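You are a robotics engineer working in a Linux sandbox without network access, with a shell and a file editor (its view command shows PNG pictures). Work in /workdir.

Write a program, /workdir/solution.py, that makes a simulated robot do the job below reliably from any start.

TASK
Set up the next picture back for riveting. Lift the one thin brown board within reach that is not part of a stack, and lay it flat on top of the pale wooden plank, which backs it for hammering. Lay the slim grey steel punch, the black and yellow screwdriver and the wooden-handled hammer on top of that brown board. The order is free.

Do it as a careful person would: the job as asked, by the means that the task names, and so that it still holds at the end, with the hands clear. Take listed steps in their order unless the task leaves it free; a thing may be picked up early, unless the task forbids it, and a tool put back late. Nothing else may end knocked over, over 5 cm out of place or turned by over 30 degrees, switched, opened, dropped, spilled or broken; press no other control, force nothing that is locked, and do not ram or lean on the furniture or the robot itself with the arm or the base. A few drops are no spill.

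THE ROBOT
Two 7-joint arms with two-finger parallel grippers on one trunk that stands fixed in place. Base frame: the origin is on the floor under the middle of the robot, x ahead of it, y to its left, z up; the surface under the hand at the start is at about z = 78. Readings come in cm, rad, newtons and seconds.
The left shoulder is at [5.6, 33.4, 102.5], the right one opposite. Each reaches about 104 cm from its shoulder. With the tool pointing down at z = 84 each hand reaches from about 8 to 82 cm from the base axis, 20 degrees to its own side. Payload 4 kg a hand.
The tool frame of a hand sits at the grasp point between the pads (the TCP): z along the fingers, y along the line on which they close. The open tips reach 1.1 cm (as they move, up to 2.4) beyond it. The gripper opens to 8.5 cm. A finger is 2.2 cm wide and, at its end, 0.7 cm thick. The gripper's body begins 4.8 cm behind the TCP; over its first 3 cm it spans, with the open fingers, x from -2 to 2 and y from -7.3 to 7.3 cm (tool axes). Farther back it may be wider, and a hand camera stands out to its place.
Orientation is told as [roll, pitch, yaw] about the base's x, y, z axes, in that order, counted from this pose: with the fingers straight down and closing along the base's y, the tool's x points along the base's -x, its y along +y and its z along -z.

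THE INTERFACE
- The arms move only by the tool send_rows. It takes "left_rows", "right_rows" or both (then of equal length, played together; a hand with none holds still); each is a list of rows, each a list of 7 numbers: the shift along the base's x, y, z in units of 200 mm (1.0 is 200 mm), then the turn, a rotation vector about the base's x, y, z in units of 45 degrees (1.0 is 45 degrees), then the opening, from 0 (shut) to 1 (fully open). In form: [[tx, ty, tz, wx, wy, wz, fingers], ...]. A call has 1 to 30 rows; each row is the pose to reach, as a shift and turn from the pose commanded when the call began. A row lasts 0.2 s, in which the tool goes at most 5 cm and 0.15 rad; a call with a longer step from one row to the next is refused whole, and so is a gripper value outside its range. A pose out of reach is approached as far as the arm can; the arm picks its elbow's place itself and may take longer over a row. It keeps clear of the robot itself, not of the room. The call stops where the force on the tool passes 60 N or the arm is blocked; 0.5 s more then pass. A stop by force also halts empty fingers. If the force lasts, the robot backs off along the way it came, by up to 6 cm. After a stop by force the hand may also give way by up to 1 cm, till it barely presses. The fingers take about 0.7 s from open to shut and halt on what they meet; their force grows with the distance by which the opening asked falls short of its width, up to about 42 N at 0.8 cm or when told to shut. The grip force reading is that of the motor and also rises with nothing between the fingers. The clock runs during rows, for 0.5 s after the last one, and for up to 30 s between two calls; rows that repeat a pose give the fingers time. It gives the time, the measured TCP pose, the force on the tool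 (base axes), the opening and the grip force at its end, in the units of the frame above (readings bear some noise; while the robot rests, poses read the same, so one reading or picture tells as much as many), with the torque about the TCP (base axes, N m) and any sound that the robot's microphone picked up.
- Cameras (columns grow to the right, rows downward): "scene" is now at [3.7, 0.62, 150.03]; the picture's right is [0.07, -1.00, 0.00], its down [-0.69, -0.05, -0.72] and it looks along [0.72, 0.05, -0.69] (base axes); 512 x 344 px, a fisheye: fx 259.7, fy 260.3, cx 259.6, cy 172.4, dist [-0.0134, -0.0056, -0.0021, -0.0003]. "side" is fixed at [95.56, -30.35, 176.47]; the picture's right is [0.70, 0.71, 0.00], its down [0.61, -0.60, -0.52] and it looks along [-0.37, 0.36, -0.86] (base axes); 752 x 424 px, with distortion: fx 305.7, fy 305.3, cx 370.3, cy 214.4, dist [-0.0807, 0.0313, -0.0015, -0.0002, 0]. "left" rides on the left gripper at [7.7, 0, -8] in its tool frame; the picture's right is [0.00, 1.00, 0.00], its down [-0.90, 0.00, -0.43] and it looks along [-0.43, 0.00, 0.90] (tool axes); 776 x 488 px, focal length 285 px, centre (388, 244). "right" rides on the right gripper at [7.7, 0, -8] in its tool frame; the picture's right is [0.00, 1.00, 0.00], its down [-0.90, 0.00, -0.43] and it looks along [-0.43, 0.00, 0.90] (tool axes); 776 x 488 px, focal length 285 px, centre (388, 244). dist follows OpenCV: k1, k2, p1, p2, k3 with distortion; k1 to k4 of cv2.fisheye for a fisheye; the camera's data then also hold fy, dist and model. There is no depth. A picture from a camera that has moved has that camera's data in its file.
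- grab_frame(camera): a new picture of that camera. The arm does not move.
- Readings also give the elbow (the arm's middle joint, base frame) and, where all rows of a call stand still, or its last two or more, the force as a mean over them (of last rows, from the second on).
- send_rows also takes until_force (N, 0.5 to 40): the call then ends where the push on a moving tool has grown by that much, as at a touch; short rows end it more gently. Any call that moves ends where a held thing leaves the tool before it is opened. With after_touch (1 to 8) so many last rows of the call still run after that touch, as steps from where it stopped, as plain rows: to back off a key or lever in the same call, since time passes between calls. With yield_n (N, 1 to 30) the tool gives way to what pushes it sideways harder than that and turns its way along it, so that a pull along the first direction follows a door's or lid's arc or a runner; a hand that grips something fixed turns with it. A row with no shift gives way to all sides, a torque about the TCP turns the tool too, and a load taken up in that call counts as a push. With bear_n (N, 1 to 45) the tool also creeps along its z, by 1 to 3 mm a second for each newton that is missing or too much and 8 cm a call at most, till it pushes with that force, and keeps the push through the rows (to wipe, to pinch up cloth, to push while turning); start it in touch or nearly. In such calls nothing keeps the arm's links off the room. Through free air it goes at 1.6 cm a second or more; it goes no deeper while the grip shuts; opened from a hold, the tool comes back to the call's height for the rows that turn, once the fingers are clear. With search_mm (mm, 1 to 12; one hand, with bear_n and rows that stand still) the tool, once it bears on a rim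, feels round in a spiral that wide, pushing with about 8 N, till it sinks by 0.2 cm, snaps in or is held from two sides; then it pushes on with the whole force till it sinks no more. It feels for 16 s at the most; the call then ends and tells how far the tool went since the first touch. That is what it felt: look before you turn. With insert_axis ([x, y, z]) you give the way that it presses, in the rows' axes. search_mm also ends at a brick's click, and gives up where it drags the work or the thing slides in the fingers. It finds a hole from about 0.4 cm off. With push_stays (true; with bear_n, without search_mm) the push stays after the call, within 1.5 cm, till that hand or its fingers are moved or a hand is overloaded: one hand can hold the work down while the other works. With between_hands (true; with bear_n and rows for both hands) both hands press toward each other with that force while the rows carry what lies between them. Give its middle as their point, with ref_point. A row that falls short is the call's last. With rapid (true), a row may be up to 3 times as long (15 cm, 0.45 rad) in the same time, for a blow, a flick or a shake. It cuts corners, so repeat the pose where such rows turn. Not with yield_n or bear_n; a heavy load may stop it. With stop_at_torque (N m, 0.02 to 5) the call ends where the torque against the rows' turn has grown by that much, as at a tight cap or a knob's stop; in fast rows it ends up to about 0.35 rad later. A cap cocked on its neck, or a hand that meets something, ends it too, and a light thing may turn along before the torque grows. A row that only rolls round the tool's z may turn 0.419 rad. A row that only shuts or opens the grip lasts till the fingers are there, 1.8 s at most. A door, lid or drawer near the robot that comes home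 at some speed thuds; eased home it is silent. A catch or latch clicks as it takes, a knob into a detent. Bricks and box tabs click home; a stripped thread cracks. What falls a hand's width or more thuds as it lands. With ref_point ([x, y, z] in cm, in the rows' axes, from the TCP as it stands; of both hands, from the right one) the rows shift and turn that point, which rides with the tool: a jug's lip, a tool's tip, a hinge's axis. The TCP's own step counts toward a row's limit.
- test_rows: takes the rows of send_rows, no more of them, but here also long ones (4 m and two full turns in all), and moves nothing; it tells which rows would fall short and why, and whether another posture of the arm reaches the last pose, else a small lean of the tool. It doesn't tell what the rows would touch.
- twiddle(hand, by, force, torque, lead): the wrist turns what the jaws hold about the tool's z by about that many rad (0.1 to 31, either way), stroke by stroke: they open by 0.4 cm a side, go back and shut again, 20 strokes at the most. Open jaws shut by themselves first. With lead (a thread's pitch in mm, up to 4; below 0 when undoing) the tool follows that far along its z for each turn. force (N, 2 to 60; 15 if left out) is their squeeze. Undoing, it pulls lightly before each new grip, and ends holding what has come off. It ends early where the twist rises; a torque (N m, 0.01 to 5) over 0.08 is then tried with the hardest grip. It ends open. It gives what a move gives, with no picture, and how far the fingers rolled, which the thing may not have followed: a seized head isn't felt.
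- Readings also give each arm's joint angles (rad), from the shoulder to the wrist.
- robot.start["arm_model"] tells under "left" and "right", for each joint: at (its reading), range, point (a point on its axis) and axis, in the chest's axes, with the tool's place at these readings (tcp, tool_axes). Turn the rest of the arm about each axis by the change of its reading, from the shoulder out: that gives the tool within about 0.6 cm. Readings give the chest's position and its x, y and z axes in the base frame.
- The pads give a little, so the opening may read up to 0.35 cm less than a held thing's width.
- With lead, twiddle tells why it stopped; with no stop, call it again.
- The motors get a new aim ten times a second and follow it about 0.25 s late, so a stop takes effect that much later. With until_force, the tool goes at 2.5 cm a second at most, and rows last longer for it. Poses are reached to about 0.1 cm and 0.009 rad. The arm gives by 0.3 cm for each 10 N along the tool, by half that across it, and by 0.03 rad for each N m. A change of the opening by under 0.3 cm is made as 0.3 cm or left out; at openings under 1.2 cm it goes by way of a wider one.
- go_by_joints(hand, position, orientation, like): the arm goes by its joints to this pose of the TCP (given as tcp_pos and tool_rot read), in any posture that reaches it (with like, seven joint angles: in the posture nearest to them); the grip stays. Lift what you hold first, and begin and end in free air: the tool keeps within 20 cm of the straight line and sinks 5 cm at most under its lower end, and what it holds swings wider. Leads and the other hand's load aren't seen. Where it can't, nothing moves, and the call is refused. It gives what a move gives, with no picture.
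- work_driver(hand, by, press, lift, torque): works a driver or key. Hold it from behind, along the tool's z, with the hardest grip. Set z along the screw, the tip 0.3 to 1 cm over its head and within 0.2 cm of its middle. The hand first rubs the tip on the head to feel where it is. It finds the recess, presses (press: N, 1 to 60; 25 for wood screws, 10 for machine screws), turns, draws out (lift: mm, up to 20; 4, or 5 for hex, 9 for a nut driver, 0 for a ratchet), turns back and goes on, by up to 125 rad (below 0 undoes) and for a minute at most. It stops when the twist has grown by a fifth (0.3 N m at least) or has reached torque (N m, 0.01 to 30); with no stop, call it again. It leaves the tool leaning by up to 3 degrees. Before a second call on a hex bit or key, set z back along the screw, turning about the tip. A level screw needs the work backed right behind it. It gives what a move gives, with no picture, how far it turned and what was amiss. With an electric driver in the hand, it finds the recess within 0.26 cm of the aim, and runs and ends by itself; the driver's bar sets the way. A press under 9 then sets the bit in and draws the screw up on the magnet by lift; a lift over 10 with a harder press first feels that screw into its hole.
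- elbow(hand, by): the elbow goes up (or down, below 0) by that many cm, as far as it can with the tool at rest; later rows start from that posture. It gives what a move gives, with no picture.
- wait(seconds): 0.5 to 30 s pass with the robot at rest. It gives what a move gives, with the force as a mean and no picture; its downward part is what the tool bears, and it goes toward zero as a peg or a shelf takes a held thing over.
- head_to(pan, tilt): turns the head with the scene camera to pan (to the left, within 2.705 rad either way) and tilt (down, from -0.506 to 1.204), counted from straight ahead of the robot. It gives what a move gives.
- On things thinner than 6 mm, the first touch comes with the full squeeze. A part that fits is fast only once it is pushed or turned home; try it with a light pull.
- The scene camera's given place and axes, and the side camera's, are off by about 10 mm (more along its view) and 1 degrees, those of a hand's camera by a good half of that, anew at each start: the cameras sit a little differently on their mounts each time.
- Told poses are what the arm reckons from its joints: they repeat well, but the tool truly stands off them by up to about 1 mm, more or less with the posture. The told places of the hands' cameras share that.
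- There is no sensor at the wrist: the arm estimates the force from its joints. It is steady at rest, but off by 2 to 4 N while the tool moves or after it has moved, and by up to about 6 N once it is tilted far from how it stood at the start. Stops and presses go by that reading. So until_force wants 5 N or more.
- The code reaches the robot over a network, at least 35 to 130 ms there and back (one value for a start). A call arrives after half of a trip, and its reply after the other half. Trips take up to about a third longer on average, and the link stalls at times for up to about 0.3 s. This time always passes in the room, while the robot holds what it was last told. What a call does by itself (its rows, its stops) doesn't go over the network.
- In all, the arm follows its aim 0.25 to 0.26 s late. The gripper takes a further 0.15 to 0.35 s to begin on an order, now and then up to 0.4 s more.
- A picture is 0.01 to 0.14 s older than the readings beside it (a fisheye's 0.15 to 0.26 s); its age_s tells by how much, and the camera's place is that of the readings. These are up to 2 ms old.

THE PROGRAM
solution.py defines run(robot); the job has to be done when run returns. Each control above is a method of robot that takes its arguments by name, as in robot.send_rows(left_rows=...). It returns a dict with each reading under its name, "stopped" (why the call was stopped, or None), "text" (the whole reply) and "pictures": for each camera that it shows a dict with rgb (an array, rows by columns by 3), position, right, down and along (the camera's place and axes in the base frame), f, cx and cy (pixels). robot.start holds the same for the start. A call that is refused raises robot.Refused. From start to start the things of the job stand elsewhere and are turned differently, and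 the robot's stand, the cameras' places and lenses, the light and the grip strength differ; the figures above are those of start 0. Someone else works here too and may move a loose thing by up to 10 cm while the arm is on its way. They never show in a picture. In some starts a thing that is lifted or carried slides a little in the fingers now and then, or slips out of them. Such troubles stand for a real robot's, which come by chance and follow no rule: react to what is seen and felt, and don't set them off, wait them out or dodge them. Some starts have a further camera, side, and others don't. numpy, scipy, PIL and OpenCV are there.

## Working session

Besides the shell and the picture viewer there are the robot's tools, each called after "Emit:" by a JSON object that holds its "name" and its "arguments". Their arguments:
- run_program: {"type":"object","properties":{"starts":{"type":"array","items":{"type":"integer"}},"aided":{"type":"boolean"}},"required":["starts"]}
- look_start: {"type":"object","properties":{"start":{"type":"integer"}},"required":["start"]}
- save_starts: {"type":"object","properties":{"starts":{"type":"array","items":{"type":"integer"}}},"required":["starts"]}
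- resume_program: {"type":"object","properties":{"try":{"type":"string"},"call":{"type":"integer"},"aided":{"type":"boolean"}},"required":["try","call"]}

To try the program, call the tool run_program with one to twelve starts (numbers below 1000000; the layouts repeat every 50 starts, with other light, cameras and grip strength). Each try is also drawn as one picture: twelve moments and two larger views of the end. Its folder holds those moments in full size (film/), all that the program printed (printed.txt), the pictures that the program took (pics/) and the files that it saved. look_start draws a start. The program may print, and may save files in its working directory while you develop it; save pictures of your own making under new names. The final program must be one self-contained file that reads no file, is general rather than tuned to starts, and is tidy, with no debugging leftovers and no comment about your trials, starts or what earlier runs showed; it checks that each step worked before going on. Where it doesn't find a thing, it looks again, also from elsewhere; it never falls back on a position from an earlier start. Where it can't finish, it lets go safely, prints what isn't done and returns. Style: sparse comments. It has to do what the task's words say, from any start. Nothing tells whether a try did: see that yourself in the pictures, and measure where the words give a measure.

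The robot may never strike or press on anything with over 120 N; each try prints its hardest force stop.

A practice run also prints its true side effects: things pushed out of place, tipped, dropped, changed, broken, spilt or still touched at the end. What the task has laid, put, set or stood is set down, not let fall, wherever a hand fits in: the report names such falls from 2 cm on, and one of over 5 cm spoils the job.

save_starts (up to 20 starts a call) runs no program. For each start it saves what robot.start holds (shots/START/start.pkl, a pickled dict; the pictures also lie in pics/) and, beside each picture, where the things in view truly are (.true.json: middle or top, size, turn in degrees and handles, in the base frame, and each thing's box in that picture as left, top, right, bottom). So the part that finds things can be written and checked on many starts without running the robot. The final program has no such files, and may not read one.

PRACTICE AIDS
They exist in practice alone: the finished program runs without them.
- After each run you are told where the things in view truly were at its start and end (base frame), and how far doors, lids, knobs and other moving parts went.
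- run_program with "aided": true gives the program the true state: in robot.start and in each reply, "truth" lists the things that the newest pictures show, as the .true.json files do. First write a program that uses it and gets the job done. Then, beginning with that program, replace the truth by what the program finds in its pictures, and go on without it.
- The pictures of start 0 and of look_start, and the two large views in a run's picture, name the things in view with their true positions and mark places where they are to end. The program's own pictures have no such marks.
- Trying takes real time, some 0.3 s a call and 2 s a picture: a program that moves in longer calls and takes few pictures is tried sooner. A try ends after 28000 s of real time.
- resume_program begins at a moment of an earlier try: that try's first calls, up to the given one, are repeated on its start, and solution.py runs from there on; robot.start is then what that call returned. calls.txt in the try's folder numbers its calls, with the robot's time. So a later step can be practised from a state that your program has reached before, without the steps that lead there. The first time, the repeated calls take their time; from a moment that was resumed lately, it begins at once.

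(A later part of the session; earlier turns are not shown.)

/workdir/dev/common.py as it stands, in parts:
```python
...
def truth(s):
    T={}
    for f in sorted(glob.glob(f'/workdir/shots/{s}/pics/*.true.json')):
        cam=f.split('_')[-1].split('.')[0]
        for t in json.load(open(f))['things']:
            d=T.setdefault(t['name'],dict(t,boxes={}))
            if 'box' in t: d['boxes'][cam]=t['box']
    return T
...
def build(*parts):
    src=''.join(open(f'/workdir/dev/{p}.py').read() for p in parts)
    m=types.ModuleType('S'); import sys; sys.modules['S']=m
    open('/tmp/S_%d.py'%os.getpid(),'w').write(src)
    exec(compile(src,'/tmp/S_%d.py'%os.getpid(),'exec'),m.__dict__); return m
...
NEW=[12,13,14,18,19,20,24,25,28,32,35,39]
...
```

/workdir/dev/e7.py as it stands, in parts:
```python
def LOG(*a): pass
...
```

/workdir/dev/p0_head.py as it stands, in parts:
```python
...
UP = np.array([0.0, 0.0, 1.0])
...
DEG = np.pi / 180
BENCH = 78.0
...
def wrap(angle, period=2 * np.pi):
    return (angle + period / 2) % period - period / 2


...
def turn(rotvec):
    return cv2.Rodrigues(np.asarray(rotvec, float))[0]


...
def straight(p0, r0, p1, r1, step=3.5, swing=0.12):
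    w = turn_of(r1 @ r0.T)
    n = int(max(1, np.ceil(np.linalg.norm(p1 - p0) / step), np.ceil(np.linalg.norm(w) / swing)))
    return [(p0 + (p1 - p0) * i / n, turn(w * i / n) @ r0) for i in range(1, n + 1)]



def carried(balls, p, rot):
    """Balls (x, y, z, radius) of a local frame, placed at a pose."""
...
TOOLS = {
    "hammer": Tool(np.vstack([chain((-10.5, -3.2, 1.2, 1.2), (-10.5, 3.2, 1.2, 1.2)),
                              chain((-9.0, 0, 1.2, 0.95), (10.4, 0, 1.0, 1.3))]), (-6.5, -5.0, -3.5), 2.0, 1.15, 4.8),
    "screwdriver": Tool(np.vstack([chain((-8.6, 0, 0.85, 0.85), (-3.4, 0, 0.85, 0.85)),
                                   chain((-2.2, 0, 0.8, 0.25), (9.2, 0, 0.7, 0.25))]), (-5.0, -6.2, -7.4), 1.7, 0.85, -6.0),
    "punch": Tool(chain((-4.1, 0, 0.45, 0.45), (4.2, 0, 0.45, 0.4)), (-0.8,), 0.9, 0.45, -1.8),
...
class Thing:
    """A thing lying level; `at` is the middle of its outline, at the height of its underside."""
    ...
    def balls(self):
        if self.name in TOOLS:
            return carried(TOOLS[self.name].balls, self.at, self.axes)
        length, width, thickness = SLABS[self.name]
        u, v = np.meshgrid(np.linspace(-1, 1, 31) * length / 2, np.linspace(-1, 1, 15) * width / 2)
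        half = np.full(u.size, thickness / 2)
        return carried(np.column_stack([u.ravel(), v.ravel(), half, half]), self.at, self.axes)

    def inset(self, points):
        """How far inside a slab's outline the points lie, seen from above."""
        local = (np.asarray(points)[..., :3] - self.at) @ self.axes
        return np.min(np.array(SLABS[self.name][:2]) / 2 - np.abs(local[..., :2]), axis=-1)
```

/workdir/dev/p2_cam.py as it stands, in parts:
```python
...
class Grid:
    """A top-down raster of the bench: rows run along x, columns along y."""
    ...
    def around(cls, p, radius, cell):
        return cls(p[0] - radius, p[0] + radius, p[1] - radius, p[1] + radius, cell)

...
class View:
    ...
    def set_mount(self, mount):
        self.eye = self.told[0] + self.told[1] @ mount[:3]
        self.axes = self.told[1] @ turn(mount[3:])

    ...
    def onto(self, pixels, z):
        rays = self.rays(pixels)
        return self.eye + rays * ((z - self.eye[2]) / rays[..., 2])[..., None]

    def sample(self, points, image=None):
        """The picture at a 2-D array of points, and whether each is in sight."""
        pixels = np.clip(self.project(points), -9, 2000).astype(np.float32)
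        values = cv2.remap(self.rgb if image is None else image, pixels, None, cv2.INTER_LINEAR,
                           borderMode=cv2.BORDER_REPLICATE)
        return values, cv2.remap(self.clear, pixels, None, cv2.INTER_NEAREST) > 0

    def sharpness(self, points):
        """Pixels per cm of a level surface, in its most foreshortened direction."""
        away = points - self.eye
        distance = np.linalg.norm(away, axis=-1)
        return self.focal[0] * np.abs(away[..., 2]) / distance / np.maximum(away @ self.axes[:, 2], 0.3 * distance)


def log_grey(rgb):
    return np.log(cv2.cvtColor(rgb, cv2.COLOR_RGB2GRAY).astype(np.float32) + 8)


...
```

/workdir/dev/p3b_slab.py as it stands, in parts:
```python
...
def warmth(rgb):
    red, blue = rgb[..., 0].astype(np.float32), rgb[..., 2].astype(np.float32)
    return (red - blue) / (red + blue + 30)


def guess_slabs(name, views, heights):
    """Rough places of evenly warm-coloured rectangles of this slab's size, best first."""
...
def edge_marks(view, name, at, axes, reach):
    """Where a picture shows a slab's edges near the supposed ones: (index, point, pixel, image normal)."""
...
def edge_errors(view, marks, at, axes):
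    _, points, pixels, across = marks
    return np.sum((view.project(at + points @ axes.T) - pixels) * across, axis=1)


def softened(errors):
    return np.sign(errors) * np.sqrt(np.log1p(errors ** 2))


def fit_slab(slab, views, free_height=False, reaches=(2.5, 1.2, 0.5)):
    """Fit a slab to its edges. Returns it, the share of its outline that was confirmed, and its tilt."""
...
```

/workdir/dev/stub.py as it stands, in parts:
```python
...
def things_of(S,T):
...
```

View /workdir/dev/a.png

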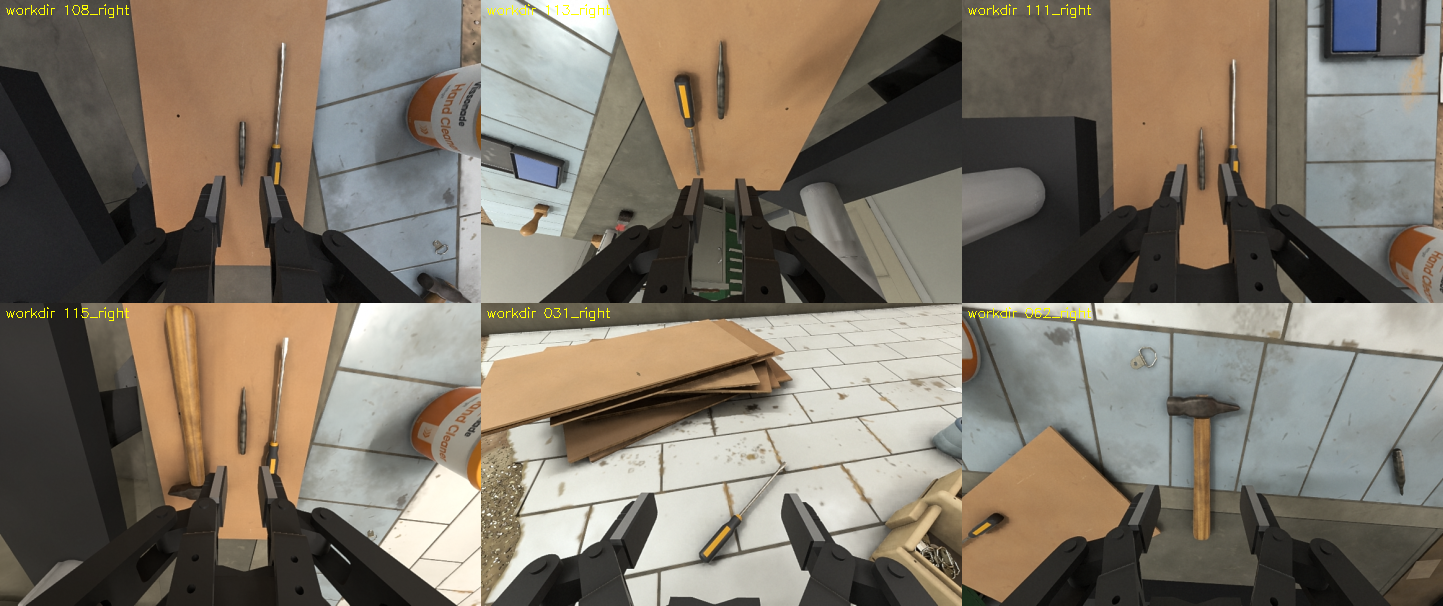

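```bash
cd /workdir/dev && cat > p3c_tool.py <<'EOF'


# ---------------------------------------------------------------- finding the tools

WARM, DARK, ODD, SEEN, STREAK = range(5)


def beside(u0, u1, v0, v1):
    return [(u0, u1, v0, v1), (u0, u1, -v1, -v0)]


def shadows(starts, length, near, far, amount):
    return [(DARK, [(u, u + length, *sorted(side * np.array(near)))], [(u, u + length, *sorted(side * np.array(far)))], amount)
            for u in starts for side in (-1, 1)]


# Each cue says that a feature is stronger in the first boxes than in the second, by about the given amount.
# A box is (from, to) along the tool and (from, to) across it.
HAMMER_HEAD = [
    (WARM, [(-9.2, -7.0, -0.7, 0.7)], [(-11.3, -9.6, -0.8, 0.8)], 0.25),
    (ODD, beside(-11.2, -9.8, 1.2, 3.4), beside(-8.0, -6.0, 2.0, 4.0), 0.15),
    (ODD, beside(-11.2, -9.8, 1.2, 3.4), [(-15.5, -13.5, -3.5, 3.5)], 0.15)]
CUES = {
    "hammer": [
        *HAMMER_HEAD,
        *[(WARM, [(u, u + 5.2, -0.7, 0.7)], beside(u, u + 5.2, 1.5, 2.6), 0.25) for u in (-9.2, -4.0, 1.2, 6.4)],
        (WARM, [(9.5, 11.6, -0.8, 0.8)], [(12.0, 14.0, -0.8, 0.8)], 0.25)],
    "hammer on wood": [*HAMMER_HEAD, *shadows((-8.0, 1.5), 9.5, (0.9, 1.7), (2.5, 3.3), 0.06)],
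    "screwdriver": [
        *[(ODD, beside(u, u + 3.2, 0.2, 0.75), beside(u, u + 3.2, 1.6, 2.4), 0.2) for u in (-9.3, -6.1)],
        (ODD, [(-9.3, -7.8, -0.7, 0.7)], [(-11.4, -9.9, -0.7, 0.7)], 0.2),
        (DARK, [(-4.2, -3.0, -0.6, 0.6)], beside(-1.8, 1.0, 0.4, 1.0), 0.2),
        *[(WARM, [(u, u + 2.0, -0.8, 0.8)], [(-4.2, -3.1, -0.6, 0.6)], 0.2) for u in (-8.7, -6.7)],
        (WARM, [(-2.9, -2.1, -0.4, 0.4)], [(-4.2, -3.1, -0.6, 0.6)], 0.15),
        (ODD, [(-1.5, 9.0, -0.25, 0.25)], beside(-1.5, 9.0, 0.7, 1.3), 0.1)],
    "punch": [
        *shadows((-4.2, -1.1), 3.1, (0.4, 0.9), (1.4, 2.1), 0.1),
        *[(STREAK, [(u, u + 2.1, -0.25, 0.25)], beside(u, u + 2.1, 0.5, 1.1), 0.075) for u in (-4.3, -2.2, -0.1)],
        (ODD, [(-4.5, -3.5, -0.5, 0.5)], [(-5.8, -4.8, -0.5, 0.5)], 0.15),
        (ODD, [(3.0, 4.3, -0.25, 0.25)], [*beside(3.0, 4.3, 0.6, 1.2), (4.9, 6.2, -0.25, 0.25)], 0.1),
        (DARK, beside(0.0, 2.0, 0.3, 0.7), beside(3.2, 5.0, 0.4, 0.9), 0.125)],
}


def features(view, grid, z):
    """How each spot stands out from its surroundings (warmer, darker, either way), its being in sight, its shade."""
    rgb, seen = view.sample(grid.points(z))
    ground = cv2.medianBlur(rgb, int(4.5 / grid.cell) * 2 + 1)
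    warm, dark = (warmth(rgb) - warmth(ground)) / 0.22, (log_grey(ground) - log_grey(rgb)) / 0.6
    return [*(np.tanh(m) * seen for m in (warm, dark, np.hypot(warm, dark))), np.float32(seen), log_grey(rgb)]


def match_tool(name, view, around, radius, yaws, cell):
    """The best places for a tool within `radius` of a point, for each yaw, as (score, thing)."""
    pad, long = 16.0, 2.5 * cell
    grid = Grid.around(around, radius + pad, cell)
    marks = features(view, grid, around[2] + TOOLS[name].axis_height * 1.2)
    cues = CUES.get(name + " on wood", CUES[name]) if around[2] > BENCH + 0.5 else CUES[name]
    nu, nv, mu, mv = (int(n) for n in (radius / long, radius / cell, pad / long, 4.5 / cell))
    matches = []
    for yaw in yaws:
        steps = turn(UP * yaw)[:2, :2] * [long, cell]
        origin = around[:2] - steps @ [nu + mu, nv + mv]
        warp = np.column_stack([steps, origin - [grid.x0, grid.y0]])[::-1][:, [1, 0, 2]] / cell
        layers = [cv2.warpAffine(m, warp, (2 * (nv + mv) + 1, 2 * (nu + mu) + 1),
                                 flags=cv2.WARP_INVERSE_MAP | cv2.INTER_LINEAR) for m in marks]
        streak = cv2.morphologyEx(cv2.blur(layers[STREAK], (1, int(0.6 / long) * 2 + 1)), cv2.MORPH_TOPHAT,
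                                  np.ones((1, int(0.49 / cell) * 2 + 1)))
        layers[STREAK] = np.minimum(streak / 0.6, 0.4) * layers[SEEN]
        sums = [cv2.integral(layer, sdepth=cv2.CV_32F) for layer in layers]

        def mean(feature, box):
            u0, u1 = (int(round(mu + 0.5 + u / long)) for u in box[:2])
            v0, v1 = (int(round(mv + 0.5 + v / cell)) for v in box[2:])
            rows = [s[u1:u1 + 2 * nu + 1] - s[u0:u0 + 2 * nu + 1] for s in (sums[feature], sums[SEEN])]
            total, seen = (r[:, v1:v1 + 2 * nv + 1] - r[:, v0:v0 + 2 * nv + 1] for r in rows)
            return total / np.where(seen > 0.5 * (u1 - u0) * (v1 - v0), seen, np.float32(np.nan))

        votes = []
        for feature, inside, outside, amount in cues:
            lead = (functools.reduce(np.fmin, [mean(feature, b) for b in inside])
                    - functools.reduce(np.fmax, [mean(feature, b) for b in outside]))
            votes.append(lead / (amount + np.abs(lead)))
        votes = np.nan_to_num(votes, nan=0.3)
        score = 0.7 * votes.mean(axis=0) + 0.3 * votes.min(axis=0)
        for _ in range(3 if radius > 10 else 1):
            i, j = np.unravel_index(score.argmax(), score.shape)
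            matches.append((score[i, j], Thing(name, np.r_[around[:2] + steps @ [i - nu, j - nv], around[2]], yaw)))
            score[max(0, i - 12):i + 12, max(0, j - 30):j + 30] = -1
    return sorted(matches, key=lambda m: -m[0])


def sight_of(thing, view):
    """How sharply a view shows a thing, counting hidden parts as nothing."""
    points = thing.balls()[None, :, :3]
    return np.mean(view.sample(points)[1]) ** 4 * view.sharpness(thing.at)


def refine_tool(thing, views, radius=0.8):
    """The score and place of a tool near a guess, from the views that show it best."""
    views = sorted(views, key=lambda view: -sight_of(thing, view))[:3]
    yaws = thing.yaw + np.arange(-6, 6.1, 1.5) * DEG
    fits = [match_tool(thing.name, view, thing.at, radius, yaws, 0.08 if thing.name == "punch" else 0.12)[0]
            for view in views if sight_of(thing, view) >= 0.6 * sight_of(thing, views[0])]
    fits.sort(key=lambda m: -m[0])
    return np.mean([score for score, _ in fits[:2]]), fits[0][1]


def find_tools(name, views, z, possible, around=None, count=8):
    """Likely places of a tool, best first, as (score, thing), in the views' middles or around a point."""
    yaws, cell = np.arange(0, 360, 6) * DEG, 0.15 if name == "punch" else 0.2
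    matches = []
    for view in views:
        middle, radius = (view.onto(view.centre - [0, 50], z), 27) if around is None else (np.r_[around[:2], z], 14)
        matches += match_tool(name, view, middle, radius, yaws, cell)
    distinct = []
    for _, thing in sorted(matches, key=lambda m: -m[0]):
        if all(thing.apart(other) > 2.5 for other in distinct) and possible(thing):
            distinct.append(thing)
            if len(distinct) == count:
                break
    return sorted((refine_tool(thing, views) for thing in distinct), key=lambda m: -m[0])
EOF
python - <<'EOF'
s=open('p0_head.py').read()
s=s.replace('''    def inset(self, points):''','''    def apart(self, other):
        """How far the ends of one have to move to lie where the other's do."""
        swing = abs(wrap(self.yaw - other.yaw, 2 * np.pi if self.name in ("hammer", "screwdriver") else np.pi))
        reach = np.linalg.norm(self.balls()[:, :2] - self.at[:2], axis=1).max()
        return np.linalg.norm(self.at - other.at) + reach * swing

    def inset(self, points):''').replace('''range(1, n + 1)]



def''','''range(1, n + 1)]


def''')
open('p0_head.py','w').write(s)
s=open('p3b_slab.py').read()
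s+='''

def find_slab(name, views, heights):
    """The slab as the views show it, with its yaw toward the robot's left, or None."""
    score, guess = guess_slabs(name, views, heights)[0]
    slab, support, _ = fit_slab(guess, views, free_height=len(heights) > 1)
    LOG("slab", name, score, slab, support)
    return replace(slab, yaw=slab.yaw % np.pi) if score > 1.25 and support > 0.5 else None


def align(view, slabs):
    """The mounting error of a view's camera that brings the known slabs onto their edges."""
    mount, spread = np.zeros(6), np.array([1, 1, 1.5, 0.02, 0.02, 0.02])
    for reach in (3.5, 1.5, 0.6):
        marks = [edge_marks(view, slab.name, slab.at, slab.axes, reach) for slab in slabs]

        def misfit(mount):
            view.set_mount(mount)
            errors = np.concatenate([edge_errors(view, m, slab.at, slab.axes) for slab, m in zip(slabs, marks)])
            return np.r_[softened(errors / reach), mount / spread]

        mount = least_squares(misfit, mount, x_scale=spread, max_nfev=25).x
        view.set_mount(mount)
    return mount
'''
open('p3b_slab.py','w').write(s)
s=open('common.py').read()
s=s.replace("m=types.ModuleType('S');","m=types.ModuleType('S'); m.LOG=lambda *a:None;")
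open('common.py','w').write(s)
EOF
cat > tooltest.py <<'EOF'
from common import *
import time,sys,stub
S=build('p0_head','p1_arm','p2_cam','p3b_slab','p3c_tool'); D=S.DEG
def one(s):
    V=views(S,s); V=V[::2] if s in NEW else V; T=stub.things_of(S,truth(s)); t=time.time(); line='%2d'%s
    for n in sys.argv[1].split(','):
        C=np.vstack([T[m].balls() for m in S.TOOLS if m!=n and m in T]); tree=S.cKDTree(C[:,:2])
        def possible(th):
            b=th.balls(); return 22<th.at[0] and np.linalg.norm(th.at[:2]-[6,-33])<103 and T['plank'].inset(b).max()<-0.5 and tree.query(b[:,:2])[0].min()>1.2
        F=S.find_tools(n,V,78.,possible)
        g=[m for m in F if m[1].apart(T[n])<3]; b=[m for m in F if np.linalg.norm(m[1].at-T[n].at)>8]+[(0,T[n])]
        line+=' | %s %.2f e%.1f (%.2f at %3d %3d)%s'%(n[0],g[0][0] if g else -1,g[0][1].apart(T[n]) if g else 9,b[0][0],*b[0][1].at[:2],'' if F[0][1].apart(T[n])<3 else ' BAD')
    return line+' %.0fs'%(time.time()-t)
from multiprocessing import Pool
cv2.setNumThreads(1)
with Pool(2) as p:
    for l in p.imap(one,list(range(12))+NEW): print(l,flush=True)
EOF
python tooltest.py hammer,screwdriver,punch
```

```text
 0 | h 0.70 e1.1 (0.46 at  97 -42) | s 0.67 e0.6 (0.54 at  92 -44) | p 0.74 e0.4 (0.56 at  60  54) 7s
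 1 | h 0.73 e0.5 (-0.04 at  96   0) | s 0.64 e0.4 (0.54 at  67  50) | p 0.63 e0.5 (0.56 at  60  49) 7s
 2 | h 0.72 e0.4 (0.18 at  23 -53) | s 0.74 e0.7 (0.48 at  93 -40) | p 0.71 e0.0 (0.52 at  46 -49) 7s
 3 | h 0.67 e0.7 (0.08 at  80 -12) | s 0.73 e0.2 (0.32 at  60 -55) | p 0.68 e0.3 (0.44 at  96 -50) 7s
 4 | h 0.71 e0.9 (0.31 at  93  19) | s 0.71 e0.5 (0.57 at  67  50) | p 0.58 e1.0 (0.59 at  60  49) BAD 7s
 5 | h 0.71 e0.6 (0.18 at  39  -6) | s 0.73 e1.2 (0.56 at  61  50) | p 0.67 e0.9 (0.58 at  55  49) 7s
 6 | h 0.71 e0.6 (0.23 at  69  -7) | s 0.69 e0.3 (0.49 at  77 -46) | p 0.68 e0.2 (0.44 at  69 -11) 8s
 7 | h 0.72 e0.6 (0.31 at  67   8) | s 0.74 e0.4 (0.52 at  28  -9) | p 0.65 e0.2 (0.59 at  60  54) 7s
 8 | h 0.70 e0.7 (0.26 at  39 -11) | s 0.69 e0.6 (0.52 at  91 -43) | p 0.64 e1.0 (0.51 at  66 -54) 7s
 9 | h 0.75 e0.8 (0.06 at  71  -2) | s 0.71 e0.3 (0.40 at  92 -24) | p 0.73 e0.3 (0.40 at  69 -54) 7s
10 | h 0.59 e1.2 (0.15 at  22 -53) | s 0.70 e1.0 (0.50 at  91 -43) | p 0.77 e0.2 (0.57 at  55  54) 6s
11 | h 0.72 e0.6 (0.11 at  92 -19) | s 0.73 e0.8 (0.54 at  91 -43) | p 0.71 e0.1 (0.52 at  66 -54) 7s
12 | h 0.73 e0.4 (0.49 at  97 -42) | s 0.72 e0.5 (0.40 at  90 -36) | p 0.72 e0.2 (0.65 at  61  53) 8s
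13 | h 0.50 e0.8 (0.13 at  66   4) | s 0.71 e0.8 (0.49 at  21  45) | p 0.37 e0.6 (0.53 at  61  54) BAD 9s
14 | h -1.00 e9.0 (0.45 at  97 -47) BAD | s 0.74 e1.3 (0.62 at  82 -19) | p 0.74 e0.4 (0.61 at  61  49) 9s
18 | h -1.00 e9.0 (0.48 at  97 -42) BAD | s 0.70 e0.8 (0.47 at  90 -36) | p 0.72 e0.4 (0.62 at  27  -2) 9s
19 | h 0.71 e0.7 (0.49 at  97 -43) | s 0.71 e0.3 (0.49 at  22  46) | p 0.73 e0.4 (0.62 at  60  53) 9s
20 | h 0.62 e0.2 (0.09 at  98   2) | s 0.72 e0.3 (0.58 at  99 -50) | p 0.61 e0.7 (0.61 at  65  49) BAD 9s
24 | h -1.00 e9.0 (0.38 at  66 -56) BAD | s 0.77 e0.5 (0.53 at  76 -37) | p 0.59 e1.7 (0.67 at  56  53) BAD 9s
25 | h 0.66 e0.6 (0.25 at  64   3) | s 0.70 e0.6 (0.51 at  96 -43) | p 0.69 e0.7 (0.59 at  61  53) 10s
28 | h 0.70 e0.5 (0.47 at  97 -42) | s 0.69 e0.3 (0.50 at  96 -43) | p 0.75 e0.4 (0.64 at  60  54) 10s
32 | h 0.42 e1.3 (0.47 at  97 -43) BAD | s 0.72 e0.2 (0.53 at  77 -34) | p 0.67 e0.8 (0.64 at  60  54) 9s
35 | h 0.71 e0.7 (0.39 at  67 -56) | s 0.72 e0.6 (0.56 at  76 -37) | p 0.75 e0.6 (0.69 at  55  54) 8s
39 | h 0.73 e0.3 (0.15 at  59 -27) | s 0.77 e0.6 (0.49 at  92 -44) | p 0.69 e0.6 (0.65 at  60  54) 9s
```

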